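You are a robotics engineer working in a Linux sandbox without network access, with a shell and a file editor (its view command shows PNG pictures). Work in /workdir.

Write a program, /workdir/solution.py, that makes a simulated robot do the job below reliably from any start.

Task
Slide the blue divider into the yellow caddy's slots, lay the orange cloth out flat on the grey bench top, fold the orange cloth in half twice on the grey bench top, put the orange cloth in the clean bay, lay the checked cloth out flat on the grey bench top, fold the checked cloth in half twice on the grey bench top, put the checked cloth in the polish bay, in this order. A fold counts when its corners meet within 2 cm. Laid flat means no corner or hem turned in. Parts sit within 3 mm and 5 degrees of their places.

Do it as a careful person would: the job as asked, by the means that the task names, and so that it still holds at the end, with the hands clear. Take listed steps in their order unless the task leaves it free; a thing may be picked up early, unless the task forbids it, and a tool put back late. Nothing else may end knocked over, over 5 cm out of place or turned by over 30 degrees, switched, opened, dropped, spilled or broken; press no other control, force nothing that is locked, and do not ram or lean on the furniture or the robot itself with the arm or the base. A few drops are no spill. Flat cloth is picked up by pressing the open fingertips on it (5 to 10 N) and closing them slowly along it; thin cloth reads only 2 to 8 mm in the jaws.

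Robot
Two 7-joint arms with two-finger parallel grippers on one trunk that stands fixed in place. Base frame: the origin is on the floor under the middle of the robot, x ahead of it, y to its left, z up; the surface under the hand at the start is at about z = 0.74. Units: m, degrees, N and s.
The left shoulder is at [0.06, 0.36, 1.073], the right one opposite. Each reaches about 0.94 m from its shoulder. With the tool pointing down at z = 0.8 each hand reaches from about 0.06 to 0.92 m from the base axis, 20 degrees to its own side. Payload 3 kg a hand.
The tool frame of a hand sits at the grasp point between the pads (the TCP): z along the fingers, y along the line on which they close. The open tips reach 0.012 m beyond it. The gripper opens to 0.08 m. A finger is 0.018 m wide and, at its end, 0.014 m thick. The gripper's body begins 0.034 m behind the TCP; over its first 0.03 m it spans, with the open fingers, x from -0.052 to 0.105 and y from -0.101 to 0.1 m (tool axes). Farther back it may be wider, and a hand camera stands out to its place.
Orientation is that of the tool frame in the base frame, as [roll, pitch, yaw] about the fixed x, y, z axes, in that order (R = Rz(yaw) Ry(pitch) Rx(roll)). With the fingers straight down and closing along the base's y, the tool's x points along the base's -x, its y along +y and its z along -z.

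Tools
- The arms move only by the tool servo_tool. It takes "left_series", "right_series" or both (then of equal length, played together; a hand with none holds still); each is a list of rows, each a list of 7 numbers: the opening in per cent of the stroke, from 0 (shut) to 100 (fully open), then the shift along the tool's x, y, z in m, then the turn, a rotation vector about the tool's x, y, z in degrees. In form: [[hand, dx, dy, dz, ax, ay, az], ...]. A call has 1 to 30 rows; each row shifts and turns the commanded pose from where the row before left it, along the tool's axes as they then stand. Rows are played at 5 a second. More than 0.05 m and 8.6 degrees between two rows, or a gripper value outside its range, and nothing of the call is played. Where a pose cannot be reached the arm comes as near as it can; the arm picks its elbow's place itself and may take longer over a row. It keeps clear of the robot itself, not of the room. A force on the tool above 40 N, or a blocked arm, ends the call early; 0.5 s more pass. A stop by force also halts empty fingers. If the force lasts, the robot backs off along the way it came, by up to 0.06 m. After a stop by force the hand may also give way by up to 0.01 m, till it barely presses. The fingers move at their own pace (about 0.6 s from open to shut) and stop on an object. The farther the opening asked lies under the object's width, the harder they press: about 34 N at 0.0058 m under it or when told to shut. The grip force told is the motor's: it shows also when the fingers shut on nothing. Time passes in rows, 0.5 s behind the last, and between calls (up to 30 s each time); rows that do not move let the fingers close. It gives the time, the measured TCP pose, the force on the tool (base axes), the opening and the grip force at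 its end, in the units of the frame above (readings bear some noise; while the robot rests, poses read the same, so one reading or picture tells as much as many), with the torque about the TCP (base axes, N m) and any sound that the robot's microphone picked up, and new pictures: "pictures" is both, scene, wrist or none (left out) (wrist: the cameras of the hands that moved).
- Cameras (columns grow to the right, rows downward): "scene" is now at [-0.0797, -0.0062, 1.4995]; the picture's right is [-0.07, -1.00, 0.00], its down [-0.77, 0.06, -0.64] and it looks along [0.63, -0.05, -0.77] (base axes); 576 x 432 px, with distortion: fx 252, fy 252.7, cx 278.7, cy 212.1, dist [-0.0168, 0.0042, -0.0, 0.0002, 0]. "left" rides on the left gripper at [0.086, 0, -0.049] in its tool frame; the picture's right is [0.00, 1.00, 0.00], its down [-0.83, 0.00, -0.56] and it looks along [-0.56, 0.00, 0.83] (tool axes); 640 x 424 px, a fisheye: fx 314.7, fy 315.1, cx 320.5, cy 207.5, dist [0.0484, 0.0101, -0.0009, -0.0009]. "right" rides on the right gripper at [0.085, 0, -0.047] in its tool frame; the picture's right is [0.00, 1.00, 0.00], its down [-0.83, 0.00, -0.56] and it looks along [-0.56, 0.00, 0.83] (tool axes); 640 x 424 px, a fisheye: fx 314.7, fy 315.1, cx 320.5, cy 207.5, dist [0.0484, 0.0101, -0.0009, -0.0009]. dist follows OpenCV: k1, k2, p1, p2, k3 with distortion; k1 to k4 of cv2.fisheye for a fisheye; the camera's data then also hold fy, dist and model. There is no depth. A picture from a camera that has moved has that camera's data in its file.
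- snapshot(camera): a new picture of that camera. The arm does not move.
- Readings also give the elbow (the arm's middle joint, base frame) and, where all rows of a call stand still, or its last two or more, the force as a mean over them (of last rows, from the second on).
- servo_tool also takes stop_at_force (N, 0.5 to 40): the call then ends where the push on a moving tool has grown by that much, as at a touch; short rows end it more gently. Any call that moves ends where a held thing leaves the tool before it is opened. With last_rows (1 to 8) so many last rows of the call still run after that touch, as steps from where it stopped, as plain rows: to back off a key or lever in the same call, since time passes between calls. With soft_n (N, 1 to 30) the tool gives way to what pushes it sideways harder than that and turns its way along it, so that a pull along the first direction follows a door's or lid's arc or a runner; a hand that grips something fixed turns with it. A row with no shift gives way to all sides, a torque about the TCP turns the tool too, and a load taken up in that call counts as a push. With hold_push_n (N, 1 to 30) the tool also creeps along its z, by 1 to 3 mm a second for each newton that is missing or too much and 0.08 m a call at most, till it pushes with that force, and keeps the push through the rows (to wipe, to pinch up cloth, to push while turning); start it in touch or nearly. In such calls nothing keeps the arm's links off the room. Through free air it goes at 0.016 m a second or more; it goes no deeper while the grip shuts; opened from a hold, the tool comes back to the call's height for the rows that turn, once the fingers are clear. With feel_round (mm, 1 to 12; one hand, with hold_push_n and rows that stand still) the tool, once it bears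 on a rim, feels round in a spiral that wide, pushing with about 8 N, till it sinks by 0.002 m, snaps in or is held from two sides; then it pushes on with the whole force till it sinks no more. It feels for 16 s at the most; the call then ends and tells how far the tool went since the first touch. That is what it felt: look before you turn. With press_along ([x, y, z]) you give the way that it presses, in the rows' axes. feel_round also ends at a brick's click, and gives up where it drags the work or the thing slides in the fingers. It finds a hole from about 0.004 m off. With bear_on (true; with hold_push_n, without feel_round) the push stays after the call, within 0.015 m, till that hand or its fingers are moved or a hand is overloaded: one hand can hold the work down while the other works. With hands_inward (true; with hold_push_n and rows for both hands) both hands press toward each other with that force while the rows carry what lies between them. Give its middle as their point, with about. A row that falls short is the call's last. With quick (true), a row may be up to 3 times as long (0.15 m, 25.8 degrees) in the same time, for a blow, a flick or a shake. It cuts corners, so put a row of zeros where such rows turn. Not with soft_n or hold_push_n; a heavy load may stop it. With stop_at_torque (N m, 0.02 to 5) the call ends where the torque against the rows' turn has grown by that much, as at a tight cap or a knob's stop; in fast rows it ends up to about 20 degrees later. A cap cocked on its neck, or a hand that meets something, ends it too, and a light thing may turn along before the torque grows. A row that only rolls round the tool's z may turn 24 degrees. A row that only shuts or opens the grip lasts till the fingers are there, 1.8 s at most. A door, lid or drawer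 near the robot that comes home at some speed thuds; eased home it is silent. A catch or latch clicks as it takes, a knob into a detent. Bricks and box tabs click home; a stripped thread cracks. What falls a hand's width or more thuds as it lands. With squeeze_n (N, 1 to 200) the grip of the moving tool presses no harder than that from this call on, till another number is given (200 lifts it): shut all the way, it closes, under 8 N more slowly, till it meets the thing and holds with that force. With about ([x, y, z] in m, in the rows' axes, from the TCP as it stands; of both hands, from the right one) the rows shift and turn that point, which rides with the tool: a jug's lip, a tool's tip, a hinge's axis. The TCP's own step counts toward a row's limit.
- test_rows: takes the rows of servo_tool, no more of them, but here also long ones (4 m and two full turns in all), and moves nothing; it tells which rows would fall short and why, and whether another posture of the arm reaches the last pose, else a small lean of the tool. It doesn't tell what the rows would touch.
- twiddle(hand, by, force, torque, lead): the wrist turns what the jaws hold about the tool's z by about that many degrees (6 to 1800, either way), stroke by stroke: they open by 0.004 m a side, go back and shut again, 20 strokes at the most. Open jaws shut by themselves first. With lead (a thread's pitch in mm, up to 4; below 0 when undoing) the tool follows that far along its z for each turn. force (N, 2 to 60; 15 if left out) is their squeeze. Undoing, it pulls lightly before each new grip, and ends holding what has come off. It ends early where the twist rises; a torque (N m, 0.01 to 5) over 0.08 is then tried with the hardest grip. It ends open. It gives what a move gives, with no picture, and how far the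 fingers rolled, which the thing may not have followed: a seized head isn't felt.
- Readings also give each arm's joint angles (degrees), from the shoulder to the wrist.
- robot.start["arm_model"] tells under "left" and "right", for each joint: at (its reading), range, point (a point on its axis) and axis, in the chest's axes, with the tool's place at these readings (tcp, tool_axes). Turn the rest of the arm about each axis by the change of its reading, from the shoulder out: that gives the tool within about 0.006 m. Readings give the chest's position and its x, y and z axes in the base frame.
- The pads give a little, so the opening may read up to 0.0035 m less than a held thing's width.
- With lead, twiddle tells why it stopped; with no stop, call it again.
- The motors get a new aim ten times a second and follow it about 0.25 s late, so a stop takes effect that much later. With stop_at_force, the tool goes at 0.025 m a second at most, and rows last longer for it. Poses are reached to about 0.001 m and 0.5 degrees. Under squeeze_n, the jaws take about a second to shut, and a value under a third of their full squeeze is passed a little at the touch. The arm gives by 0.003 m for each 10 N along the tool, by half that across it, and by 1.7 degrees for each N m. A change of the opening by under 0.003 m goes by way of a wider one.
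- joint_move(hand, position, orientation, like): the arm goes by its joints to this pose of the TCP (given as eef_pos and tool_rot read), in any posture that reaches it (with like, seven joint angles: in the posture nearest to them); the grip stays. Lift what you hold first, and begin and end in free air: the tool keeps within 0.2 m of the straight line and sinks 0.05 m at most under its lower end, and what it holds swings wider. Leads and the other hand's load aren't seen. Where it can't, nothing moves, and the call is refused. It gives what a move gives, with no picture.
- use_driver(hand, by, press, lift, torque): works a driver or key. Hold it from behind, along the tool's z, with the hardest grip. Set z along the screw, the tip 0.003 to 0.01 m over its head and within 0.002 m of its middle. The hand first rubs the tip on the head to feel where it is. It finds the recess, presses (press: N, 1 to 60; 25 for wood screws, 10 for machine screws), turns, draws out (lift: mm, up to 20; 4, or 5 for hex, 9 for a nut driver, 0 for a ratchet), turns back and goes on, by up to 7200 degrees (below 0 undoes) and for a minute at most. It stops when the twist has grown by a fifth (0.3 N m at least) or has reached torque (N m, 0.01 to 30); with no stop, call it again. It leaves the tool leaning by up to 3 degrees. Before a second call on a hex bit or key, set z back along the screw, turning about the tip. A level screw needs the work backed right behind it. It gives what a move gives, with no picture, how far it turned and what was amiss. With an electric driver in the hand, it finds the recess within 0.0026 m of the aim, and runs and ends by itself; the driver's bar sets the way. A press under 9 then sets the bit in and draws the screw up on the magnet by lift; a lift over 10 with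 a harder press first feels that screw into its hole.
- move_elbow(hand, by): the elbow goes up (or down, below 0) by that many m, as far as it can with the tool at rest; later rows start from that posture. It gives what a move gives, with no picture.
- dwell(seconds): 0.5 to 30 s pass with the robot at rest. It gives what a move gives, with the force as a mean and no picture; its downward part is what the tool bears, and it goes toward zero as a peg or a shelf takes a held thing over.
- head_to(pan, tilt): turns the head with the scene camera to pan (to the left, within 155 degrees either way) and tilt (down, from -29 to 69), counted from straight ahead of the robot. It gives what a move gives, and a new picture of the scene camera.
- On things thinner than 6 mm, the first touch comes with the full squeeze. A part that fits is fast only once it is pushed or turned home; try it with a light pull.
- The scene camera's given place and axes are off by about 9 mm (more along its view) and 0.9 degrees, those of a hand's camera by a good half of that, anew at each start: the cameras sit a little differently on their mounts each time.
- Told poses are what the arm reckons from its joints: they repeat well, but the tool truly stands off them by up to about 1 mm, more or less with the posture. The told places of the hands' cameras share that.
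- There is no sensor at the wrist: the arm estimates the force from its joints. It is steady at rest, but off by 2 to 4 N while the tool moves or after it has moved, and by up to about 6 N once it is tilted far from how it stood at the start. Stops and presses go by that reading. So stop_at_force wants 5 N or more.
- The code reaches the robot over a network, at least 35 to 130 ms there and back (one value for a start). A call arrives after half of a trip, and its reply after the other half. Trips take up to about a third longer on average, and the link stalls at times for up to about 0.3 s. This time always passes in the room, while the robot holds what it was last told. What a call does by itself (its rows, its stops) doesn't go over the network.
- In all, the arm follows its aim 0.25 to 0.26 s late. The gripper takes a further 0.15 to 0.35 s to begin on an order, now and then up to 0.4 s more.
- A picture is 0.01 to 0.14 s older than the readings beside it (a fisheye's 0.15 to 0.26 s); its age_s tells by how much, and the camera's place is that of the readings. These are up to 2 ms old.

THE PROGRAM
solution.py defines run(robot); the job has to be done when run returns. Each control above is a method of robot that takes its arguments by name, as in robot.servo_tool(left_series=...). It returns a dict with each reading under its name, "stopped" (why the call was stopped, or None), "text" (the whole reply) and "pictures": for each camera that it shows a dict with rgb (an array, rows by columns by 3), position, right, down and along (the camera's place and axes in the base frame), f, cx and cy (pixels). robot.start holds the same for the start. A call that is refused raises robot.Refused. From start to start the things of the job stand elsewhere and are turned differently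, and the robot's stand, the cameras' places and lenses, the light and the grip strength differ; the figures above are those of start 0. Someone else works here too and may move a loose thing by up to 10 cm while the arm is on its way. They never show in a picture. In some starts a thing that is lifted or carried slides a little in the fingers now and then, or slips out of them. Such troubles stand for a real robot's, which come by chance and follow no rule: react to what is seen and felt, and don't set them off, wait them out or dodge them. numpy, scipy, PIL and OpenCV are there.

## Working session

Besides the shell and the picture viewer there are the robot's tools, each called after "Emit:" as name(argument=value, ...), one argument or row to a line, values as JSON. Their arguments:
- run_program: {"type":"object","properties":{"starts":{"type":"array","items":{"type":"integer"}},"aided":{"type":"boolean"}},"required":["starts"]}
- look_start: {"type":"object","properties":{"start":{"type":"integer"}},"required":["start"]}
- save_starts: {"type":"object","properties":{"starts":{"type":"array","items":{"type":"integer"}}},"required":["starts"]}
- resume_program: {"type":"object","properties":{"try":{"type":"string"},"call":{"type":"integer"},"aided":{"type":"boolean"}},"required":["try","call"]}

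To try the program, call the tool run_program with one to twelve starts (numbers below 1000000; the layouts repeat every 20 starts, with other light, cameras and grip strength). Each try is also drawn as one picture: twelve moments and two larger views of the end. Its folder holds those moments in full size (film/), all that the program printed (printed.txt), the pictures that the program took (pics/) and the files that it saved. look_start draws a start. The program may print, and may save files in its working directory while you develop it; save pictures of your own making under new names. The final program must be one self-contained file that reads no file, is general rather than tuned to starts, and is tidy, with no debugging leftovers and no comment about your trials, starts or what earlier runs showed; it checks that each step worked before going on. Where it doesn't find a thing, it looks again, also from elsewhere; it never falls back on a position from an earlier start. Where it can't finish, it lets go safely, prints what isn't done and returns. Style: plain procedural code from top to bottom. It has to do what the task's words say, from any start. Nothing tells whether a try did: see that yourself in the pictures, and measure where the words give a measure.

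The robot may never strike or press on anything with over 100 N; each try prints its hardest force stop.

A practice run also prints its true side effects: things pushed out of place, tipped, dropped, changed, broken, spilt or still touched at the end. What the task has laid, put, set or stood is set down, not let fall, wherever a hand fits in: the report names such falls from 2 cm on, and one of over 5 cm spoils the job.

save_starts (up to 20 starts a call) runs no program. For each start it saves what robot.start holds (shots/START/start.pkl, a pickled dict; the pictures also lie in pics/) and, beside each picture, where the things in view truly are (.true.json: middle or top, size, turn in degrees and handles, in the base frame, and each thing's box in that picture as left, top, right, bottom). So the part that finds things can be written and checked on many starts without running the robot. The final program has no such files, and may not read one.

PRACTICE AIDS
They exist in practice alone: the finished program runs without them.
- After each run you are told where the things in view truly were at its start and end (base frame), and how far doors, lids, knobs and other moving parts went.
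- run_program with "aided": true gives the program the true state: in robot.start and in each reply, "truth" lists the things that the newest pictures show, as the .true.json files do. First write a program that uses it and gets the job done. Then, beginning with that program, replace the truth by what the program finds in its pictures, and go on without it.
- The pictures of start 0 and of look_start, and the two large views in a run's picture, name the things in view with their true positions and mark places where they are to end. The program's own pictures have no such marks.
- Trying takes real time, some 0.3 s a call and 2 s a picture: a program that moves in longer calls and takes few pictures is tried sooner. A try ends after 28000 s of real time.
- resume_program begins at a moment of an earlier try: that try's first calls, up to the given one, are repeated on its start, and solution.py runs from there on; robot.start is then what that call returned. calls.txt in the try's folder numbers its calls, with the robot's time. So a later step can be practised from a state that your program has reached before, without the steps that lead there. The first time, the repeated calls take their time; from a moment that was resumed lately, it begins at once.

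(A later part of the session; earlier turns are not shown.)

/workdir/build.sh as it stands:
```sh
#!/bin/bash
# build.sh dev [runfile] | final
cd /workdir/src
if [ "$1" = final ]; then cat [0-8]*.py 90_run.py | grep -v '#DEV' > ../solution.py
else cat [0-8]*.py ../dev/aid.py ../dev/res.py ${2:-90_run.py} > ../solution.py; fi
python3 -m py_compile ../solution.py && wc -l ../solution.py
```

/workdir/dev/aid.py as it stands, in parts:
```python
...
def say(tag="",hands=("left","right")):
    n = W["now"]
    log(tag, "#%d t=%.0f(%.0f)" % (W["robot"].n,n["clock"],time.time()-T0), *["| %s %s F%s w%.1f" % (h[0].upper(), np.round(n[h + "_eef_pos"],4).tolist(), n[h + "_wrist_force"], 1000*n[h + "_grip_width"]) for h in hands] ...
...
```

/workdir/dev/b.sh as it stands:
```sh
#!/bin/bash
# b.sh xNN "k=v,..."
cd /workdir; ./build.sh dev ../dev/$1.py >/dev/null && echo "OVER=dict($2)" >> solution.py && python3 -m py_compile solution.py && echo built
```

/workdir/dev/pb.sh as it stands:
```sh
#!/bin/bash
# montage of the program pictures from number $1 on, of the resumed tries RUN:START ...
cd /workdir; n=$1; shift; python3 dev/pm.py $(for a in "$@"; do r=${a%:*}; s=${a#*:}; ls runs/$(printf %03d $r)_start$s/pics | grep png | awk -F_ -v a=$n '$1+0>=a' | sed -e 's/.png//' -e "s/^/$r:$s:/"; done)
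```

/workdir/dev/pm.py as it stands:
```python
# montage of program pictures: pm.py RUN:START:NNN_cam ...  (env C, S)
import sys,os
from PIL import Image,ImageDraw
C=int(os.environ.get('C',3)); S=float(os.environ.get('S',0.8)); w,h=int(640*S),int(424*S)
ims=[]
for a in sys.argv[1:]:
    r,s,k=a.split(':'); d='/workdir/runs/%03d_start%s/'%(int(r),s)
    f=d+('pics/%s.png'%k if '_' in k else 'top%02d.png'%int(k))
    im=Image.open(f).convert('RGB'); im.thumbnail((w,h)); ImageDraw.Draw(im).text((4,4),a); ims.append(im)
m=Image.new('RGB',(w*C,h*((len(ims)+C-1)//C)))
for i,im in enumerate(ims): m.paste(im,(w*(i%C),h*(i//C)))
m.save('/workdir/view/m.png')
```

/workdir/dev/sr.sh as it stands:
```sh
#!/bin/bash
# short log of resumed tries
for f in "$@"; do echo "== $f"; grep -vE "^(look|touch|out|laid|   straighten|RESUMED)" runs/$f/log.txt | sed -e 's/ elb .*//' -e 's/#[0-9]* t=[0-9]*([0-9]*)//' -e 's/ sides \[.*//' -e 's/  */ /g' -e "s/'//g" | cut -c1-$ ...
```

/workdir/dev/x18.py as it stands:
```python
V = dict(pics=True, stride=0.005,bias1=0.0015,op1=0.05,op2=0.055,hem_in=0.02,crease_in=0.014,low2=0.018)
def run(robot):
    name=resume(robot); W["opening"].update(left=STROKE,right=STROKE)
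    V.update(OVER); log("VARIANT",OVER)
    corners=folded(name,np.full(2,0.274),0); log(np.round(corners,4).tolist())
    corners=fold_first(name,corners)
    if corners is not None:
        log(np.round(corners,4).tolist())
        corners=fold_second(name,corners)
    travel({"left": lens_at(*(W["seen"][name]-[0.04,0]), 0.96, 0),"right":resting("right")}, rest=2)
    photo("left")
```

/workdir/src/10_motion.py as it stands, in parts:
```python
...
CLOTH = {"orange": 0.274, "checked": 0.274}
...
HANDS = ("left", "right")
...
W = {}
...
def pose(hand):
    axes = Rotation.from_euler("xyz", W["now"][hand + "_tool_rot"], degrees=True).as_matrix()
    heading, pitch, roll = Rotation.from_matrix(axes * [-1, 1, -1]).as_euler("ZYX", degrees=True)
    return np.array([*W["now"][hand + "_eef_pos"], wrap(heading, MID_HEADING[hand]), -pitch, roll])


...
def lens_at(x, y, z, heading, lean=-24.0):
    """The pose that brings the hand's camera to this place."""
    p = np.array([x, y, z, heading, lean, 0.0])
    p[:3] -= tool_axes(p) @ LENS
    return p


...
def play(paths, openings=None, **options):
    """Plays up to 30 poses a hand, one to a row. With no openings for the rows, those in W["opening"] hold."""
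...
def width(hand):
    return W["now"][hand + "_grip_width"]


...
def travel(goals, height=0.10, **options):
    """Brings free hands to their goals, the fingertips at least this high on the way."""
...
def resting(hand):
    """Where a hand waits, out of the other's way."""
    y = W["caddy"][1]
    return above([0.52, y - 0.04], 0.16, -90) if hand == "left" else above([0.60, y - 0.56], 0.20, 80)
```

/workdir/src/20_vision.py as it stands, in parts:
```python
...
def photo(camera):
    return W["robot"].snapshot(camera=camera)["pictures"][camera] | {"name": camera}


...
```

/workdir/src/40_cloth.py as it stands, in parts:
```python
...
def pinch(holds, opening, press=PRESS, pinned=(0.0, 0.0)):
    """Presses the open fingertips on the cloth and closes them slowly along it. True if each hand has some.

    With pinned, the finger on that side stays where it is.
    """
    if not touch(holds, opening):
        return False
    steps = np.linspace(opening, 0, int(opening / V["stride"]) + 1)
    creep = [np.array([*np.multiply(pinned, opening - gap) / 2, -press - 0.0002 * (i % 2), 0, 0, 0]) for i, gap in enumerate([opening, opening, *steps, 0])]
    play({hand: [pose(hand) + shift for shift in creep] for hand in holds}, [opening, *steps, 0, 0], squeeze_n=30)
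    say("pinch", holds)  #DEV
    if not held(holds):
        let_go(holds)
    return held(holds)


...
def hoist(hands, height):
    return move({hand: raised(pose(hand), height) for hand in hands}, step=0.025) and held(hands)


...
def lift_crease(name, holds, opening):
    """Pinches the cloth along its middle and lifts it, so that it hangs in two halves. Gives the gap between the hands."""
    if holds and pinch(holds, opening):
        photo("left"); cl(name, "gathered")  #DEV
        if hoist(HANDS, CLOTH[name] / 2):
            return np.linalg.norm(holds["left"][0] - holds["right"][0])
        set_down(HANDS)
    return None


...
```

```bash
cd /workdir; cat src/20_vision.py; cat src/30_divider.py; cat src/90_run.py
```

```text
# ---------------------------------------------------------------- seeing

def photo(camera):
    return W["robot"].snapshot(camera=camera)["pictures"][camera] | {"name": camera}


def placed(picture, mount=None):
    """The camera's place and axes, corrected for how it sits on its mount (mm, degrees)."""
    mount = W["mount"][picture["name"]] if mount is None else mount
    axes = np.stack([picture["right"], picture["down"], picture["along"]], 1)
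    return picture["position"] + axes @ mount[:3] / 1000, axes @ Rotation.from_rotvec(mount[3:], degrees=True).as_matrix()


def bend(picture, angle):
    """How far from the picture's middle, in focal lengths, a ray at this angle to the axis shows."""
    k = picture["dist"]
    if picture["model"] == "fisheye":
        return angle * np.polyval([k[3], k[2], k[1], k[0], 1], angle ** 2)
    slope = np.tan(np.minimum(angle, 1.1))
    return slope * np.polyval([k[4], k[1], k[0], 1], slope ** 2)


def project(picture, points):
    eye, axes = placed(picture)
    d = (points - eye) @ axes
    across = np.linalg.norm(d[..., :2], axis=-1) + 1e-9
    flat = d[..., :2] * (bend(picture, np.arctan2(across, d[..., 2])) / across)[..., None]
    return flat * [picture["f"], picture["fy"]] + [picture["cx"], picture["cy"]]


def sights(picture, pixels):
    """Unit rays through these pixels, in the camera's axes."""
    flat = (pixels - [picture["cx"], picture["cy"]]) / [picture["f"], picture["fy"]]
    radius = np.linalg.norm(flat, axis=-1) + 1e-9
    angles = np.linspace(0, 1.5, 1500)
    angle = np.interp(radius, bend(picture, angles), angles)
    return np.column_stack([flat * (np.sin(angle) / radius)[:, None], np.cos(angle)])


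def on_level(picture, rays, z):
    eye, axes = placed(picture)
    d = rays @ axes.T
    return eye[:2] + d[:, :2] * ((z - eye[2]) / np.minimum(d[:, 2], -1e-3))[:, None]


def balanced(rgb):
    """The colours as floats, scaled so that the prevailing grey is 1 in each of them."""
    some = rgb[::4, ::4].reshape(-1, 3).astype(np.float32)
    total = some.sum(1, keepdims=True)
    grey = some[(np.abs(some / total.clip(1) - 1 / 3).max(1) < 0.12) & (total[:, 0] > 90)]
    return cv2.GaussianBlur(rgb / (np.median(grey, axis=0) if len(grey) else np.float32(100)), (0, 0), 0.7)


def blobs(mask, least):
    """The connected parts of a mask with at least so many pixels, the largest first."""
    count, labels, stats, _ = cv2.connectedComponentsWithStats(mask.astype(np.uint8))
    areas = stats[:, cv2.CC_STAT_AREA]
    return [labels == i for i in sorted(range(1, count), key=lambda i: -areas[i]) if areas[i] >= least]


def rim_of(mask):
    rims, _ = cv2.findContours(mask.astype(np.uint8), cv2.RETR_EXTERNAL, cv2.CHAIN_APPROX_NONE)
    return max(rims, key=len)[:, 0]


def filled(mask):
    return cv2.fillPoly(np.zeros(mask.shape, np.uint8), [rim_of(mask)], 1) > 0


def grown(mask, by):
    return cv2.dilate(mask.astype(np.uint8), cv2.getStructuringElement(cv2.MORPH_ELLIPSE, (2 * by + 1,) * 2)) > 0


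def sample(image, pixels):
    pixels = pixels.astype(np.float32)
    return cv2.remap(np.ascontiguousarray(image, np.float32), pixels[..., 0], pixels[..., 1], cv2.INTER_LINEAR)


def edge_sights(picture, mask, tone, count):
    """Rays along the mask's rim, through the places where the tone changes most steeply."""
    rim = rim_of(mask).astype(float)
    along = np.roll(rim, -3, 0) - np.roll(rim, 3, 0)
    out = along[:, ::-1] * [-1, 1] / np.linalg.norm(along, axis=1, keepdims=True).clip(1e-6)
    inside = np.flatnonzero(((rim > 4) & (rim < np.array(mask.shape[::-1]) - 5)).all(1))
    pick = inside[::max(1, len(inside) // count)]
    if len(pick) < 10:
        return np.zeros((0, 3))
    offsets = np.arange(-3, 3.01, 0.25)
    across = sample(tone, rim[pick, None] + offsets[:, None] * out[pick, None])
    fall = (np.diff(across, axis=1) * (across[:, -1:] - across[:, :1])).sum(2)
    fall = (fall - 0.4 * fall.max(1, keepdims=True)).clip(0) + 1e-9
    return sights(picture, rim[pick] + (fall @ (offsets[1:] - 0.125) / fall.sum(1))[:, None] * out[pick])


def middle_of(picture, mask, z):
    return on_level(picture, sights(picture, np.column_stack([columns, rows])[::5]), z).mean(0)


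def top_view(picture, x_range, y_range, z, cell):
    """The picture laid on a level plane: rows run along x, columns along y. Also where it shows that plane."""
    x, y = np.meshgrid(np.arange(*x_range, cell), np.arange(*y_range, cell), indexing="ij")
    pixels = project(picture, np.stack([x, y, np.full_like(x, z)], -1))
    clear = np.zeros(picture["rgb"].shape[:2], np.float32)
    clear[3:-3, 3:-3] = 1
    if picture["model"] == "fisheye":
        # The hand's own open fingers and palm.
        for side in (-1, 1):
            finger = np.array([[70, 70], [185, 70], [280, 160], [330, 160], [330, 260], [70, 260]]) * [side, 1]
            cv2.fillPoly(clear, [(finger + [picture["cx"], picture["cy"]]).astype(np.int32)], 0)
        clear[int(picture["cy"]) + 150:] = 0
    return sample(picture["rgb"], pixels), sample(clear, pixels) > 0.99


# ---------------------------------------------------------------- the caddy and the divider in pictures

def caddy_marks(picture):
    """The caddy's outline and its labels, as (picture, part, rays)."""
    tone = balanced(picture["rgb"])
    value = (tone[..., 0] + tone[..., 1]) / 2 - tone[..., 2]
    yellow = (value > 0.45 * (tone.mean(2) + 0.05)) & (tone[..., 1] > 0.6 * tone[..., 0])
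    parts = blobs(yellow, 600)
    if not parts:
        return []
    marks = []
    for part in parts[:2]:
        if part.sum() > 0.3 * parts[0].sum():
            whole = filled(part)
            marks.append((picture, "caddy", edge_sights(picture, whole, tone - tone.mean(2, keepdims=True), 160)))
            labels = blobs(whole & ~yellow & (tone[..., 2] > 0.8) & (tone[..., 0] > 0.8), 200)
            for label in labels[:2]:
                if label.sum() > 0.2 * labels[0].sum():
                    marks.append((picture, "label", edge_sights(picture, filled(label), tone, 80)))
    return [mark for mark in marks if len(mark[2])]


def divider_marks(picture, near, within):
    """The outline of the blue thing that shows within so many metres of a point."""
    tone = balanced(picture["rgb"])
    blueness = (tone[..., 2] - tone[..., :2].max(2)) / (tone.mean(2) + 0.1)
    for part in blobs(blueness > 0.17, 150):
        middle = middle_of(picture, part, near[2])
        placed_well = within == np.inf or (np.linalg.norm(middle - near[:2]) < within and middle[0] > W["front"])
        if placed_well and np.percentile(blueness[part], 90) > 0.35:
            rays = edge_sights(picture, filled(part), tone - tone.mean(2, keepdims=True), 400)
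            return [(picture, "divider", rays)] if len(rays) else []
    return []


def box(middle, axes, size):
    signs = np.array([[a, b, c] for a in (-1, 1) for b in (-1, 1) for c in (-1, 1)])
    return middle + (signs * size / 2) @ axes.T


def caddy_shell():
    """Points that span the caddy's outside, about the middle of its foot: its corners and its foot are rounded."""
    return np.array([[*((CADDY[:2] / 2 - 0.009 + (0.009 - inset) * toward(angle)) * [a, b]), z]
                     for z, inset in ((0, 0.004), (0.023, 0), (CADDY[2], 0)) for angle in (0, 45, 90) for a in (-1, 1) for b in (-1, 1)])


def misfit(eye, rays, corners):
    """The angle by which each ray passes outside the convex body with these corners."""
    d = corners - eye
    d /= np.linalg.norm(d, axis=1, keepdims=True)
    ahead = unit(d.mean(0))
    side = np.cross(ahead, [0.6, 0.8, 0.0])
    flat = np.column_stack([d @ side, d @ np.cross(ahead, side)]) / (d @ ahead).clip(0.02)[:, None]
    ring = d[cv2.convexHull(flat.astype(np.float32), returnPoints=False)[:, 0]]
    normals = np.cross(ring, np.roll(ring, -1, 0))
    normals /= (np.linalg.norm(normals, axis=1) + 1e-12)[:, None] * np.where(normals @ ahead > 0, -1, 1)[:, None]
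    return (rays @ normals.T).max(1)


def fit(marks, mounts=(0,) * 12, caddy=(0,) * 3, divider=(0,) * 6):
    """Fits the hand cameras' mounts, the caddy and the divider to the marks and gives the median misfit in pixels.

    The other arguments tell how far each number is likely to be off (mm, degrees); 0 holds it fixed.
    """
    slack = np.array([*mounts, *caddy, *divider], float)
    free, shell = slack > 0, caddy_shell()

    def state(values):
        x = np.zeros(len(slack))
        x[free] = values
        middle, axes = W["divider"]
        return {"mount": W["mount"] | {"left": W["mount"]["left"] + x[:6], "right": W["mount"]["right"] + x[6:12]},
                "caddy": W["caddy"] + x[12:15] / [1000, 1000, 1],
                "divider": (middle + axes @ x[15:18] / 1000, axes @ Rotation.from_rotvec(x[18:], degrees=True).as_matrix())}

    def errors(values):
        s = state(values)
        middle, axes = np.array([*s["caddy"][:2], FLOOR]), spin(s["caddy"][2])
        bodies = {"caddy": [middle + [0, 0, BENCH - FLOOR] + shell @ axes.T],
                  "label": [box(middle + end * BAY * axes[:, 0], axes, LABEL) for end in (-1, 1)],
                  "divider": [box(*s["divider"], DIVIDER)]}
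        out = []
        for picture, part, rays in marks:
            eye, turn = placed(picture, s["mount"][picture["name"]])
            out.append(picture["f"] * np.min([misfit(eye, rays @ turn.T, body) for body in bodies[part]], axis=0))
        return np.concatenate(out)

    def softened(values, scale):
        e = errors(values)
        return np.concatenate([np.sign(e) * scale * np.sqrt(np.log1p((e / scale) ** 2)), 2 * values / slack[free]])

    values = np.zeros(free.sum())
    for scale in (10.0, 2.5, 0.7):
        values = least_squares(softened, values, args=(scale,), max_nfev=15, xtol=1e-4, ftol=1e-4).x
    error = np.median(np.abs(errors(values)))
    W.update(state(values))
    return error


def guess_caddy(marks):
    """Takes the caddy's place roughly from its outline in one picture."""
    points = np.vstack([on_level(picture, rays, BENCH + 0.04) for picture, part, rays in marks if part == "caddy"])
    middle, (a, b), angle = cv2.minAreaRect(points.astype(np.float32))
    W["caddy"] = np.array([*middle, wrap(angle if a > b else angle + 90, 0, 180)])


def in_caddy(along, across=0.0):
    """A point given in the caddy's own axes."""
    return W["caddy"][:2] + spin(W["caddy"][2])[:2, :2] @ [along, across]


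def word_shape(ink):
    """The inked part of an image at a standard size, fit for correlating."""
    x, y, w, h = cv2.boundingRect((ink > 0.5 * ink.max()).astype(np.uint8))
    shape = cv2.GaussianBlur(cv2.resize(ink[y:y + max(h, 1), x:x + max(w, 1)], (100, 20), interpolation=cv2.INTER_AREA), (0, 0), 1.5)
    return unit(shape - shape.mean() + 1e-9)


def read_labels(pictures):
    """Which end of the caddy each bay is at, from the words on their labels."""
    words = {bay: word_shape(cv2.putText(np.zeros((100, 400), np.uint8), bay.upper(), (20, 75), cv2.FONT_HERSHEY_SIMPLEX, 2.5, 255, 8).astype(np.float32))
             for bay in ("clean", "polish")}
    vote = 0.0
    for picture in pictures:
        for end in (-1, 1):
            a, b = np.meshgrid(np.linspace(0.017, -0.017, 68), np.linspace(0.056, -0.056, 224), indexing="ij")
            spots = W["caddy"][:2] + np.stack([a + end * BAY, b], -1) @ spin(W["caddy"][2])[:2, :2].T
            grey = sample(picture["rgb"].mean(2), project(picture, np.dstack([spots, np.full_like(a, FLOOR)])))
            seen = word_shape((np.percentile(grey, 75) - grey).clip(0))
            like = {bay: max((word * seen).sum(), (word * seen[::-1, ::-1]).sum()) for bay, word in words.items()}
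            vote += end * (like["clean"] - like["polish"])
    log("labels", round(vote, 2))  #DEV
    W["bay"] = {"clean": np.copysign(BAY, vote), "polish": -np.copysign(BAY, vote)}


def find_bench_edges(picture):
    """The bench's front edge and its right edge, behind which a wall stands."""
    x, y = W["caddy"][:2]
    cell = 0.002
    view, clear = top_view(picture, (x - 0.36, x + 0.25), (y - 1.0, y - 0.13), BENCH, cell)
    shade = np.log(cv2.GaussianBlur(view, (0, 0), 1.0) + 5)
    step = np.where(clear[6:] & clear[:-6], (shade[6:] - shade[:-6]).mean(2), 0)
    front = np.argmax(np.percentile(step[:170, -200:], 30, axis=1)) + 3
    step = np.where(clear[:, 6:] & clear[:, :-6], np.linalg.norm(shade[:, 6:] - shade[:, :-6], axis=2), 0)
    side = np.argmax(np.percentile(step[front + 5:front + 200, :-130], 30, axis=0)) + 3
    W["front"], W["wall"] = x - 0.36 + front * cell, y - 1.0 + side * cell


def survey():
    """Finds the caddy and the bench's edges, and learns from them how the hand cameras sit."""
    marks = caddy_marks(W["robot"].start["pictures"]["scene"] | {"name": "scene"})
    for pan, tilt in ((15, 50), (45, 45), (-30, 45)):
        if not marks:
            W["now"] = W["robot"].head_to(pan=pan, tilt=tilt)
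            marks = caddy_marks(photo("scene"))
    if not marks:
        return False
    guess_caddy(marks)
    fit(marks, caddy=(50, 50, 20))
    x, y = W["caddy"][:2]
    tour = [(lens_at(x, y + 0.08, 1.22, 0), lens_at(x - 0.05, y - 0.40, 1.27, 0)),
            (lens_at(x - 0.13, y + 0.10, 1.08, -60, -10), lens_at(x - 0.05, y - 0.36, 1.12, 60, -5)),
            (lens_at(x + 0.08, y + 0.02, 1.03, -90), lens_at(x + 0.05, y - 0.42, 1.00, 100, 10)),
            (lens_at(x - 0.01, y + 0.01, 1.13, -170), None)]
    pictures = []
    for left, right in tour:
        travel({"left": left, "right": resting("right") if right is None else right}, rest=2)
        pictures += [photo(hand) for hand in (HANDS if right is not None else ["left"])]
    marks = [mark for picture in pictures for mark in caddy_marks(picture)]
    if not marks:
        return False
    error = fit(marks, mounts=(6, 6, 6, 0.6, 0.6, 0.6) * 2, caddy=(50, 50, 20))
    find_bench_edges(pictures[1])
    read_labels(pictures[::2])
    log("survey", round(error, 2), np.round(W["caddy"], 4), "true", truth("yellow wiper caddy")["centre"], "front %.3f wall %.3f" % (W["front"], W["wall"]), W["bay"], np.round(W["mount"]["left"], 1), np.round(W["mount"]["right"], 1))  #DEV
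    return error < 1.5


# ---------------------------------------------------------------- the divider
# W["divider"] is its middle and its axes (along, across, up). It is held off its middle,
# so that the left camera sees its near end and the caddy's rim in one picture.

def divider_heading():
    return bearing(W["divider"][1][:, 0])


def find_divider():
    """Looks for the divider from above with the left hand. True if it is found standing upright."""
    x, y = W["caddy"][:2]
    upright = BENCH + 0.006 + DIVIDER[2] / 2
    W["opening"]["left"] = STROKE
    for dx, dy in ((0, 0.06), (0, 0.30), (0.12, 0.15), (0, -0.15)):
        travel({"left": lens_at(x + dx, y + dy, 1.18, 0), "right": resting("right")}, rest=2)
        picture = photo("left")
        marks = divider_marks(picture, np.array([x + dx, y + dy, upright]), 0.45)
        if marks:
            middle, (a, b), angle = cv2.minAreaRect(on_level(picture, marks[0][2], upright).astype(np.float32))
            W["divider"] = (np.array([*middle, upright]), spin(wrap(angle if a > b else angle + 90, -20, 180)))
            error = fit(marks, divider=(30, 30, 1, 1, 1, 20))
            log("divider found", round(error, 2), np.round(W["divider"][0], 4), round(divider_heading(), 1), truth("blue divider"))  #DEV
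            if error < 1.0:
                return True
    return False


def take_divider():
    """Grips the upright divider by its top edge and lifts it a little."""
    for _ in range(4):
        middle, heading = W["divider"][0], divider_heading()
        travel({"left": np.array([*(middle[:2] - OFF_MIDDLE * toward(heading)), middle[2] + 0.07, heading, 0, 0])}, rest=2)
        marks = divider_marks(photo("left"), middle, 0.15)
        if not marks:
            return False
        error = fit(marks, divider=(30, 30, 1, 1, 1, 20))
        log("divider near", round(error, 2), np.round(W["divider"][0], 4), round(divider_heading(), 1), truth("blue divider"))  #DEV
        if error > 2:
            return False
        if np.linalg.norm(W["divider"][0] - middle) < 0.012:
            break
    middle, heading = W["divider"][0], divider_heading()
    hold = np.array([*(middle[:2] - OFF_MIDDLE * toward(heading)), middle[2] + 0.013, heading, 0, 0])
    W["opening"]["left"] = 0.04
    move({"left": raised(hold, 0.04)})
    if move({"left": hold}, step=0.005, stop_at_force=10):
        grip(["left"], 0.0, squeeze_n=200)
        W["held"] = in_hand()
        if 0.001 < width("left") < 0.008 and move({"left": raised(hold, 0.035)}, step=0.012, rest=1):
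            return True
    grip(["left"], 0.04)
    return False


def in_hand():
    hand = pose("left")
    return tool_axes(hand).T @ (W["divider"][0] - hand[:3]), tool_axes(hand).T @ W["divider"][1]


def measure_held(over_caddy):
    """Looks how the divider sits in the fingers, and where the caddy is under it. False if it is gone."""
    if width("left") < 0.001:
        return False
    hand, picture = pose("left"), photo("left")
    W["divider"] = (hand[:3] + tool_axes(hand) @ W["held"][0], tool_axes(hand) @ W["held"][1])
    marks = divider_marks(picture, W["divider"][0], np.inf)
    if not marks:
        return False
    error = fit(marks, mounts=(1, 0, 0, 0, 0.2, 0.2) + (0,) * 6, divider=(20, 0.2, 20, 0.2, 20, 0.2))
    around = caddy_marks(picture) if over_caddy else []
    if around:
        fit(around, caddy=(50, 50, 20))
        error = fit(marks + around, mounts=(1, 1, 1, 0.15, 0.15, 0.15) + (0,) * 6, caddy=(5, 5, 2), divider=(5, 0.2, 5, 0.2, 3, 0.2))
    W["held"] = in_hand()
    log("held", round(error, 2), "caddy", np.round(W["caddy"], 4), "div", np.round(W["divider"][0], 4), np.round(W["held"][0], 4), np.round(holding([0, 0], 0)[3:], 1), truth("blue divider"))  #DEV
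    return True


def holding(xy, height, heading=None):
    """The hand's pose that has the divider level over this place, its lower edge this high over the caddy's rim."""
    axes = spin(W["caddy"][2] - 90 if heading is None else heading) @ W["held"][1].T
    heading, pitch, roll = Rotation.from_matrix(axes * [-1, 1, -1]).as_euler("ZYX", degrees=True)
    middle = np.array([*xy, BENCH + CADDY[2] + height + DIVIDER[2] / 2])
    return np.array([*(middle - axes @ W["held"][0]), heading, -pitch, roll])


def insert_divider():
    """Carries the divider over the caddy and lowers it into the slots."""
    seat = FLOOR - BENCH - CADDY[2]
    if not measure_held(False):
        return False
    move({"left": holding(W["divider"][0][:2], 0.04, divider_heading())}, step=0.02, rest=1)
    if not measure_held(False):
        return False
    move({"left": holding(in_caddy(0), 0.04)}, step=0.03, rest=1)
    for nudge in ((0, 0), (0, 0), (1, 0), (-1, 0), (0, 1.5), (0, -1.5), (2, 0), (-2, 0)):
        for height in (0.015, 0.005, 0.005):
            if not measure_held(True):
                return False
            goal = in_caddy(nudge[0] / 1000, nudge[1] / 1000)
            move({"left": holding(goal, height)}, step=0.012, rest=1)
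        say("aimed %s" % np.round(holding(goal, 0.005)[:4] - pose("left")[:4], 4), ["left"])  #DEV
        if move({"left": holding(goal, -0.012)}, step=0.002, stop_at_force=6) and measure_held(False):
            entered = W["divider"][0][2] < BENCH + CADDY[2] + DIVIDER[2] / 2 - 0.008 and W["divider"][1][2, 2] > np.cos(np.radians(2.5))
            if entered:
                move({"left": holding(goal, seat - 0.004)}, step=0.004, stop_at_force=10)
                say("pushed", ["left"])  #DEV
                if pose("left")[2] < holding(goal, seat + 0.005)[2]:
                    grip(["left"], 0.04)
                    move({"left": raised(pose("left"), 0.06)})
                    return True
        say("blocked", ["left"])  #DEV
        move({"left": np.array([*pose("left")[:2], holding(goal, 0.025)[2], *pose("left")[3:]])}, step=0.015, rest=1)
    return False


def divider_seated():
    """Looks whether the divider stands in its slots, all the way down."""
    x, y = W["caddy"][:2]
    W["opening"]["left"] = STROKE
    travel({"left": lens_at(x - 0.13, y + 0.02, 1.05, 0, -12), "right": resting("right")}, rest=2)
    picture = photo("left")
    fit(caddy_marks(picture), caddy=(50, 50, 20))
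    seat = np.array([*W["caddy"][:2], FLOOR + DIVIDER[2] / 2])
    marks = divider_marks(picture, seat, 0.06)
    if not marks:
        return False
    W["divider"] = (seat, spin(W["caddy"][2] - 90))
    error = fit(marks, divider=(2, 1, 10, 1, 10, 1))
    tilt = np.degrees(np.arccos(min(1.0, W["divider"][1][2, 2])))
    log("seated", round(error, 2), np.round(W["divider"][0] - seat, 4), round(tilt, 1), truth("blue divider"))  #DEV
    return error < 1.5 and np.linalg.norm(W["divider"][0] - seat) < 0.004 and tilt < 3


def fit_divider():
    for _ in range(4):
        if find_divider() and take_divider() and insert_divider() and divider_seated():
            return True
        if W["opening"]["left"] == 0 and width("left") > 0.001:
            return False
    return False


# ---------------------------------------------------------------- the job

V = {}


def run(robot):
    robot = Spy(robot)  #DEV
    W.update(robot=robot, now=robot.start, opening=dict.fromkeys(HANDS, STROKE), seen={},
             mount={camera: np.zeros(6) for camera in ("scene", *HANDS)}, divider=(np.zeros(3), np.eye(3)))
    i = start_no()
    V.update(push=7, rounds=6, close=i % 4, taut=i % 2, short=0.012, lean=(0, 20)[i // 6 % 2])
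    V["opening"], V["inset"] = [(0.03, 0.015), (0.03, 0.028), (0.022, 0.012)][i % 3]
    log(V)
    survey()
    log("divider done", fit_divider())
    clear_away("checked")
    for name, bay in (("orange", "clean"),):
        W["name"] = name
        flat = lay_flat(name)
        if flat:
            folded = fold_twice(name, *flat)
            if folded:
                stow(name, bay, *folded)
    say("end")
```

```bash
cd /workdir; cat dev/aid.py; cat dev/mkres.py; head -c 1200 dev/res.py; ls runs | tail -30; nproc
```

```text
import time
STARTS={0: [0.543, 0.2934, 0.9866], 1: [0.4734, 0.2556, 1.0824], 2: [0.5218, 0.212, 1.0417], 3: [0.5691, 0.2068, 1.0203], 4: [0.5251, 0.1282, 0.9927], 5: [0.6208, 0.2337, 1.0762], 6: [0.5815, 0.1917, 0.9908], 7: [0.5793, 0.2485, 0.992], 8: [0.5557, 0.1659, 1.095], 9: [0.6393, 0.2428, 1.0041], 10: [0.4792, 0.0734, 0.9965], 11: [0.6127, 0.2671, 1.0768], 12: [0.5164, 0.1738, 1.0063], 13: [0.5843, 0.2169, 1.0846], 14: [0.6298, 0.282, 1.0693], 15: [0.5476, 0.2002, 1.0675], 16: [0.5257, 0.1527, 0.9993], 17: [0.534, 0.1495, 1.0515], 18: [0.5488, 0.2823, 1.0899], 19: [0.6439, 0.2283, 1.0689]}
LOG=open("log.txt","w")
T0=time.time()
def log(*a):
    print(*a,file=LOG,flush=True)
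def start_no():
    p=np.array(W["robot"].start["left_eef_pos"])
    return min(STARTS,key=lambda i:np.linalg.norm(p-STARTS[i]))
TR={}
def note(r):
    if r and r.get("truth"):
        for o in r["truth"]: TR[o["name"]]=o
def truth(name):
    t=TR.get(name)
    if name=="blue divider" and t: return (t["centre"],t["yaw"],t["tilt"])
    if name=="yellow wiper caddy" and not t: return {"centre":None}
    return t
class Spy:
    def __init__(s,r):
        s.r=r; s.start=r.start; s.Refused=r.Refused; s.n=0; note(r.start)
    def __getattr__(s,k):
        f=getattr(s.r,k)
        def g(**kw):
            out=f(**kw); s.n+=1; note(out)
            if out.get("stopped") and "as much as was asked" not in out["stopped"]: log("   STOP call",s.n,out["stopped"][:150])
            return out
        return g

def say(tag="",hands=("left","right")):
    n = W["now"]
    log(tag, "#%d t=%.0f(%.0f)" % (W["robot"].n,n["clock"],time.time()-T0), *["| %s %s F%s w%.1f" % (h[0].upper(), np.round(n[h + "_eef_pos"],4).tolist(), n[h + "_wrist_force"], 1000*n[h + "_grip_width"]) for h in hands], "elb %.2f" % (n["right_elbow"][1]-W.get("wall",0)), np.round(n["right_joint angles"]).astype(int).tolist())
def cl(name,tag=""):
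    if tag=="hang" and TR: photo("scene")
    t = truth(name+" cloth")
    if not t: return
    c=np.array(t["own_corners"])
    log("   ",tag, name[:3], np.round(c*1000).astype(int).tolist(), "open",t["lies_open"], "top",t["top_z"],"sides",np.round(1000*np.linalg.norm(c-np.roll(c,-1,0),axis=1)).astype(int).tolist())
    return c
SHOT=[0]
def snapshot_log(name,outline):
    import pickle
    SHOT[0]+=1
    say("look%02d"%SHOT[0],[])
    cl(name,"seen")
    x0,y0=W["front"]-0.03,W["wall"]
    v,_=top_view(W["picture"],(x0,x0+0.56),(y0,y0+0.72),BENCH+0.003,0.0015)
    v=np.clip(balanced(v)*130,0,255).astype(np.uint8)[:,:,::-1].copy()
    px=lambda p:(int((p[1]-y0)/0.0015),int((p[0]-x0)/0.0015))
    if outline is not None:
        for p in outline[::3]: cv2.circle(v,px(p),0,(255,255,0),-1)
    t=truth(name+" cloth")
    if t:
        for p in t["own_corners"]: cv2.circle(v,px(p),3,(0,255,255),1)
    cv2.imwrite("top%02d.png"%SHOT[0],v[::-1,::-1])
    pickle.dump(dict(name=name,outline=outline,truth=t,call=W["robot"].n,W={k:W[k] for k in ("front","wall","caddy","mount","picture")}),open("top%02d.pkl"%SHOT[0],"wb"))
def tr(name=None):
    return np.array(truth((name or W["name"])+" cloth")["own_corners"])
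def off_true(points):
    if not truth(W["name"]+" cloth"): return None
    return np.round(1000*np.linalg.norm(tr()[None,:,:2]-np.array(points)[:,None],axis=2).min(1))
def pairs(name):
    if not truth(name+" cloth"): return None
    t=tr(name); return np.round(np.sort([np.linalg.norm(p-q) for k,p in enumerate(t) for q in t[:k]])*1000)
# embeds W of earlier looks (RUN:START:LOOK) so that resumed tries can go on
import sys,pickle,numpy as np,re
out={}
for a in sys.argv[1:]:
    r,s,k=a.split(':'); d='/workdir/runs/%03d_start%s/'%(int(r),s)
    D=pickle.load(open(d+'top%02d.pkl'%int(k),'rb')); w=D['W']
    t=float([l for l in open(d+'calls.txt') if l.split()[0]==str(D['call'])][0].split()[1])
    out[t]=dict(name=D['name'],front=float(w['front']),wall=float(w['wall']),caddy=w['caddy'].tolist(),mount={c:m.tolist() for c,m in w['mount'].items()},seen=((D['outline'].min(0)+D['outline'].max(0))/2).tolist(),tag=a)
    print(a,'call',D['call'],t)
open('/workdir/dev/res.py','w').write('RES=%r\n'%out+'''
import random,os
RND=random.Random(os.urandom(8))
def resume(robot):
    robot=Spy(robot); r=RES[min(RES,key=lambda t:abs(t-robot.start["clock"]))]
    W.update(robot=robot, now=robot.start, opening={h:float(np.clip(robot.start[h+"_grip_width"],0,STROKE)) for h in HANDS}, seen={r["name"]:np.array(r["seen"])}, chance=np.random.default_rng(RND.randrange(10**6)),
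             mount={c:np.array(m) for c,m in r["mount"].items()}, divider=(np.zeros(3), np.eye(3)),front=r["front"],wall=r["wall"],caddy=np.array(r["caddy"]),name=r["name"],bay=dict(clean=BAY,polish=-BAY))
    log("RESUMED",r["tag"]); return r["name"]
''')
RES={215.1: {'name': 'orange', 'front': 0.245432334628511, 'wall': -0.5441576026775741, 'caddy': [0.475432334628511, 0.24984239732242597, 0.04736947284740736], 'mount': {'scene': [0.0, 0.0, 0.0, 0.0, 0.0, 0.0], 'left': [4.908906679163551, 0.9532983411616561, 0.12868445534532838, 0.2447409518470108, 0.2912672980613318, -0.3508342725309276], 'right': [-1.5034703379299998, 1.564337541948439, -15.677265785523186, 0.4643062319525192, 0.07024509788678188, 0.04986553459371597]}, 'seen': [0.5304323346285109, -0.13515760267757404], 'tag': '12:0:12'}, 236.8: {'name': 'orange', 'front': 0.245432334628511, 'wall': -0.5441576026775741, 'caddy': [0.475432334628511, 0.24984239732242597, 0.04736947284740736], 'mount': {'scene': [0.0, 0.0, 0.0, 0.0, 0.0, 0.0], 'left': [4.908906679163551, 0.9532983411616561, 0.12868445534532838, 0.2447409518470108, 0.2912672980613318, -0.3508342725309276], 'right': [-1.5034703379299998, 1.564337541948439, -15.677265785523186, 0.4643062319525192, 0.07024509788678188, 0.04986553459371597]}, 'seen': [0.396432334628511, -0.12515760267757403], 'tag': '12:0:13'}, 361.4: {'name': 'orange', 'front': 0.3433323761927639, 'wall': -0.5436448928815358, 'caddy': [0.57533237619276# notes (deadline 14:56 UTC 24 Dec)
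009_start7
009_start8
009_start9
010_start0
011_start8
012_start0
012_start1
012_start10
012_start11
012_start2
012_start3
012_start4
012_start5
012_start6
012_start7
012_start8
012_start9
013_start0
014_start0
015_start0
016_start0
017_start0
018_start0
019_start0
020_start0
021_start0
022_start0
023_start0
024_start0
025_start0
2
```

```bash
cd /workdir; python3 - <<'E'
p='src/40_cloth.py'; s=open(p).read()
a=s.index("    steps = np.linspace(opening, 0, int(opening / V[\"stride\"]) + 1)")
b=s.index("    say(\"pinch\", holds)")
s=s[:a]+'''    start, gap = {hand: pose(hand) for hand in holds}, opening
    for _ in range(3):
        gaps = [gap, *np.linspace(gap, 0, int(gap / V["stride"]) + 2), 0, 0]
        creep = [np.array([*np.multiply(pinned, opening - g) / 2, -press - 0.0002 * (i % 2), 0, 0, 0]) for i, g in enumerate([gap, *gaps[:-1]])]
        if not play({hand: [start[hand] + shift for shift in creep] for hand in holds}, gaps, squeeze_n=30):
            break
        gap = min(gap, max(width(hand) for hand in holds))
'''+s[b:]
s=s.replace('''        if hoist(HANDS, CLOTH[name] / 2):
            return''','''        if hoist(HANDS, CLOTH[name] / 2):
            say("hoisted")  #DEV
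            return''')
open(p,'w').write(s)
p='dev/x18.py'; s=open(p).read()
s=s.replace('''    travel({"left": lens_at(*(W["seen"][name]-[0.04,0]), 0.96, 0),"right":resting("right")}, rest=2)
    photo("left")''','')
open(p,'w').write(s)
E
dev/b.sh x18 ""
```

```text
built
```

Emit:
resume_program(
  try="012_start0",
  call=107,
  aided=true,
)

```text
start 0: the program ran to its end; ended at 274 s after 28 calls; force stops 0; side effects: none; picture: runs/026_start0/film.png
truly, at the start (base frame, m): blue divider middle [0.489, 0.421, 0.78], turned -70.0 degrees; orange cloth middle [0.412, -0.271, 0.758], its own corners [[0.389, -0.289, 0.741], [0.35, -0.206, 0.741], [0.438, -0.183, 0.741], [0.485, -0.351, 0.741]], 30% lying open; grey bench top top [0.645, 0.295, 0.74], turned 90.0 degrees; clean bay top [0.57, 0.25, 0.744], turned -180.0 degrees; checked cloth middle [0.638, -0.255, 0.757], its own corners [[0.694, -0.303, 0.744], [0.683, -0.192, 0.743], [0.63, -0.143, 0.744], [0.603, -0.316, 0.745]], 27% lying open; polish bay top [0.38, 0.25, 0.744], turned -180.0 degrees; yellow wiper caddy middle [0.475, 0.25, 0.767], turned -180.0 degrees; divider rest middle [0.489, 0.421, 0.751], turned -70.0 degrees
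truly, at the end (base frame, m): blue divider middle [0.489, 0.421, 0.78], turned -70.0 degrees; orange cloth middle [0.398, -0.063, 0.745], its own corners [[0.358, 0.018, 0.743], [0.339, 0.013, 0.742], [0.293, -0.055, 0.747], [0.312, -0.041, 0.748]], 32% lying open; grey bench top top [0.645, 0.295, 0.74], turned 90.0 degrees; clean bay top [0.57, 0.25, 0.744], turned -180.0 degrees; checked cloth middle [0.771, -0.438, 0.759], its own corners [[0.738, -0.497, 0.741], [0.795, -0.463, 0.741], [0.767, -0.404, 0.741], [0.729, -0.39, 0.741]], 21% lying open; polish bay top [0.38, 0.25, 0.744], turned -180.0 degrees; yellow wiper caddy middle [0.475, 0.25, 0.767], turned -180.0 degrees; divider rest middle [0.489, 0.421, 0.751], turned -70.0 degrees
```

```bash
cd /workdir; dev/sr.sh 026_start0; ls runs/026_start0/pics | grep png | tail
```

```text
== 026_start0
VARIANT {}
 seen ora [[395, -273, 741], [388, 0, 741], [662, 1, 747], [670, -268, 742]] open 1.0 top 0.748
FOLDED [0.27 0.27] corners [8. 4. 5. 5.] sides 4 quad [270. 274. 275. 270.] PAIRS [269. 273. 274. 275. 383. 389.]
[[0.6611, 0.0049], [0.6696, -0.2651], [0.3954, -0.2747], [0.3913, 0.0008]]
pinch | L [0.526, -0.0156, 0.7537] F[1.6, 0.9, 7.0] w2.4 | R [0.5324, -0.2516, 0.7537] F[-0.1, -1.4, 6.5] w2.4
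 gathered ora [[415, -273, 741], [407, 1, 741], [644, 4, 747], [652, -271, 741]] open 0.87 top 0.758
hoisted | L [0.5263, -0.0148, 0.8878] F[-1.3, -0.9, -0.6] w2.4 | R [0.5313, -0.2527, 0.8869] F[0.7, -0.1, -1.0] w2.4
 hang ora [[205, -258, 674], [202, 14, 673], [218, 10, 667], [214, -261, 665]] open 0.14 top 0.798
 seen ora [[324, -162, 743], [548, -5, 745], [550, -7, 741], [322, -163, 741]] open 0.52 top 0.749
FOLDED [0.27 0.14] corners [5. 3. 2. 5.] sides 4 quad [131. 273. 137. 279.] PAIRS [ 3. 5. 274. 274. 276. 276.]
[[0.5526, -0.0074], [0.6262, -0.1158], [0.4018, -0.2721], [0.3206, -0.1621]]
pinch | L [0.4469, -0.1041, 0.7564] F[-0.8, -0.9, 12.3] w10.5 | R [0.5052, -0.1833, 0.7559] F[-2.1, 0.2, 13.6] w3.2
 gathered ora [[345, -153, 743], [529, -19, 746], [536, -20, 741], [342, -155, 741]] open 0.44 top 0.762
hoisted | L [0.4467, -0.1024, 0.8868] F[2.2, -2.5, -0.3] w10.0 | R [0.5039, -0.1829, 0.8864] F[-0.5, 2.9, -1.5] w3.2
 hang ora [[191, 10, 691], [198, 3, 665], [203, -66, 628], [182, -51, 649]] open 0.09 top 0.814
 seen ora [[358, 18, 743], [339, 13, 742], [293, -55, 747], [312, -41, 748]] open 0.32 top 0.763
FOLDED [0.14 0.14] corners [ 4. 9. 10. 7.] sides 34 quad [126. 175. 174. 127.] PAIRS [20. 24. 61. 75. 82. 98.]
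136_right.png
138_right.png
143_left.png
146_scene.png
154_right.png
158_left.png
162_scene.png
167_right.png
```

```bash
cd /workdir; C=3 dev/pb.sh 154 26:0
```

```text
(no output)
```

View /workdir/view/m.png

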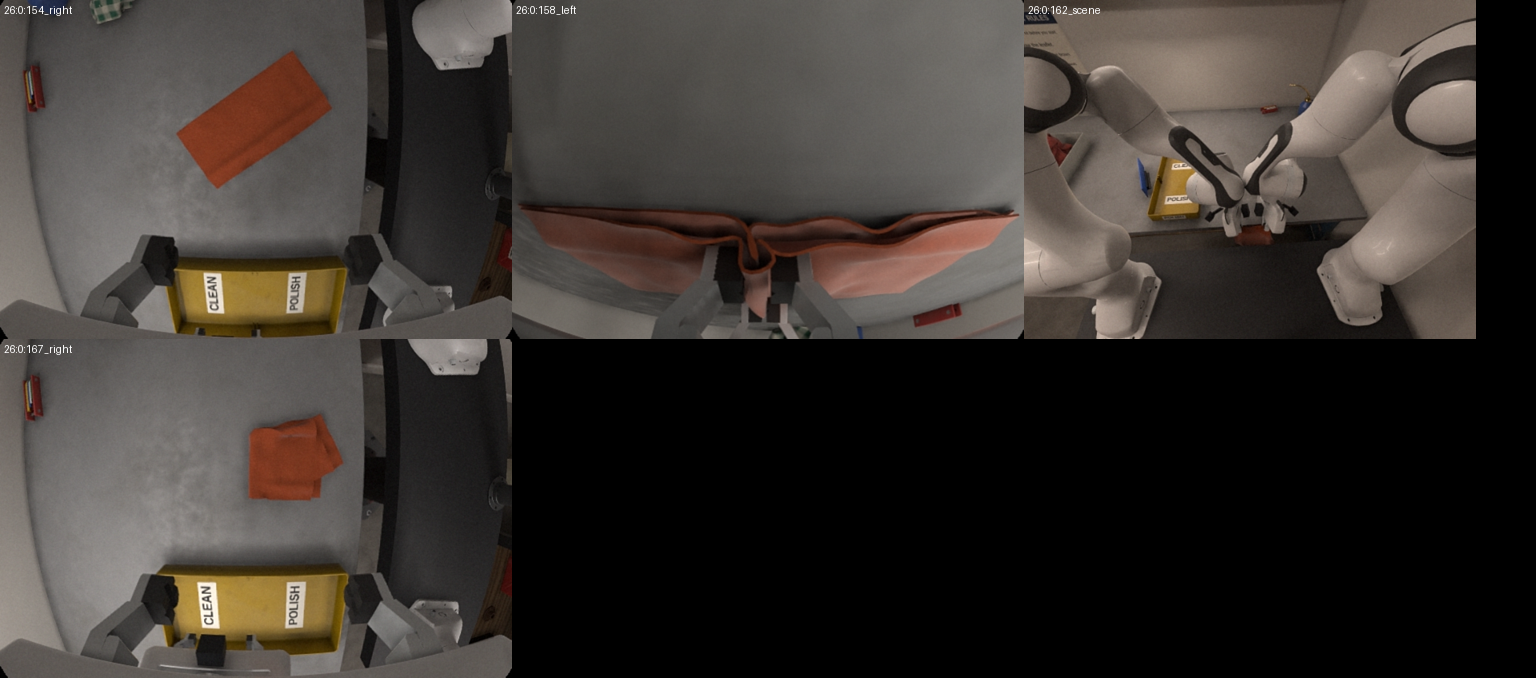

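```bash
cd /workdir; python3 - <<'E'
from PIL import Image
a=Image.open('runs/026_start0/pics/158_left.png').crop((220,230,420,410)).resize((800,720),Image.LANCZOS)
b=Image.open('runs/026_start0/pics/162_scene.png').crop((230,230,350,338)).resize((800,720),Image.LANCZOS)
m=Image.new('RGB',(1600,720)); m.paste(a,(0,0)); m.paste(b,(800,0)); m.save('view/m.png')
E
cat runs/026_start0/calls.txt | tail -16 | cut -c1-220
```

```text
120 241.4 s servo_tool
121 243.1 s joint_move
122 246.5 s servo_tool
123 246.6 s snapshot
124 250.5 s servo_tool
125 252.1 s servo_tool
126 256.5 s servo_tool
127 256.6 s snapshot
128 258.4 s servo_tool
129 261.8 s servo_tool
130 261.9 s snapshot
131 264.7 s servo_tool
132 270.2 s servo_tool
133 271.4 s servo_tool
134 274.2 s servo_tool
135 274.3 s snapshot
```

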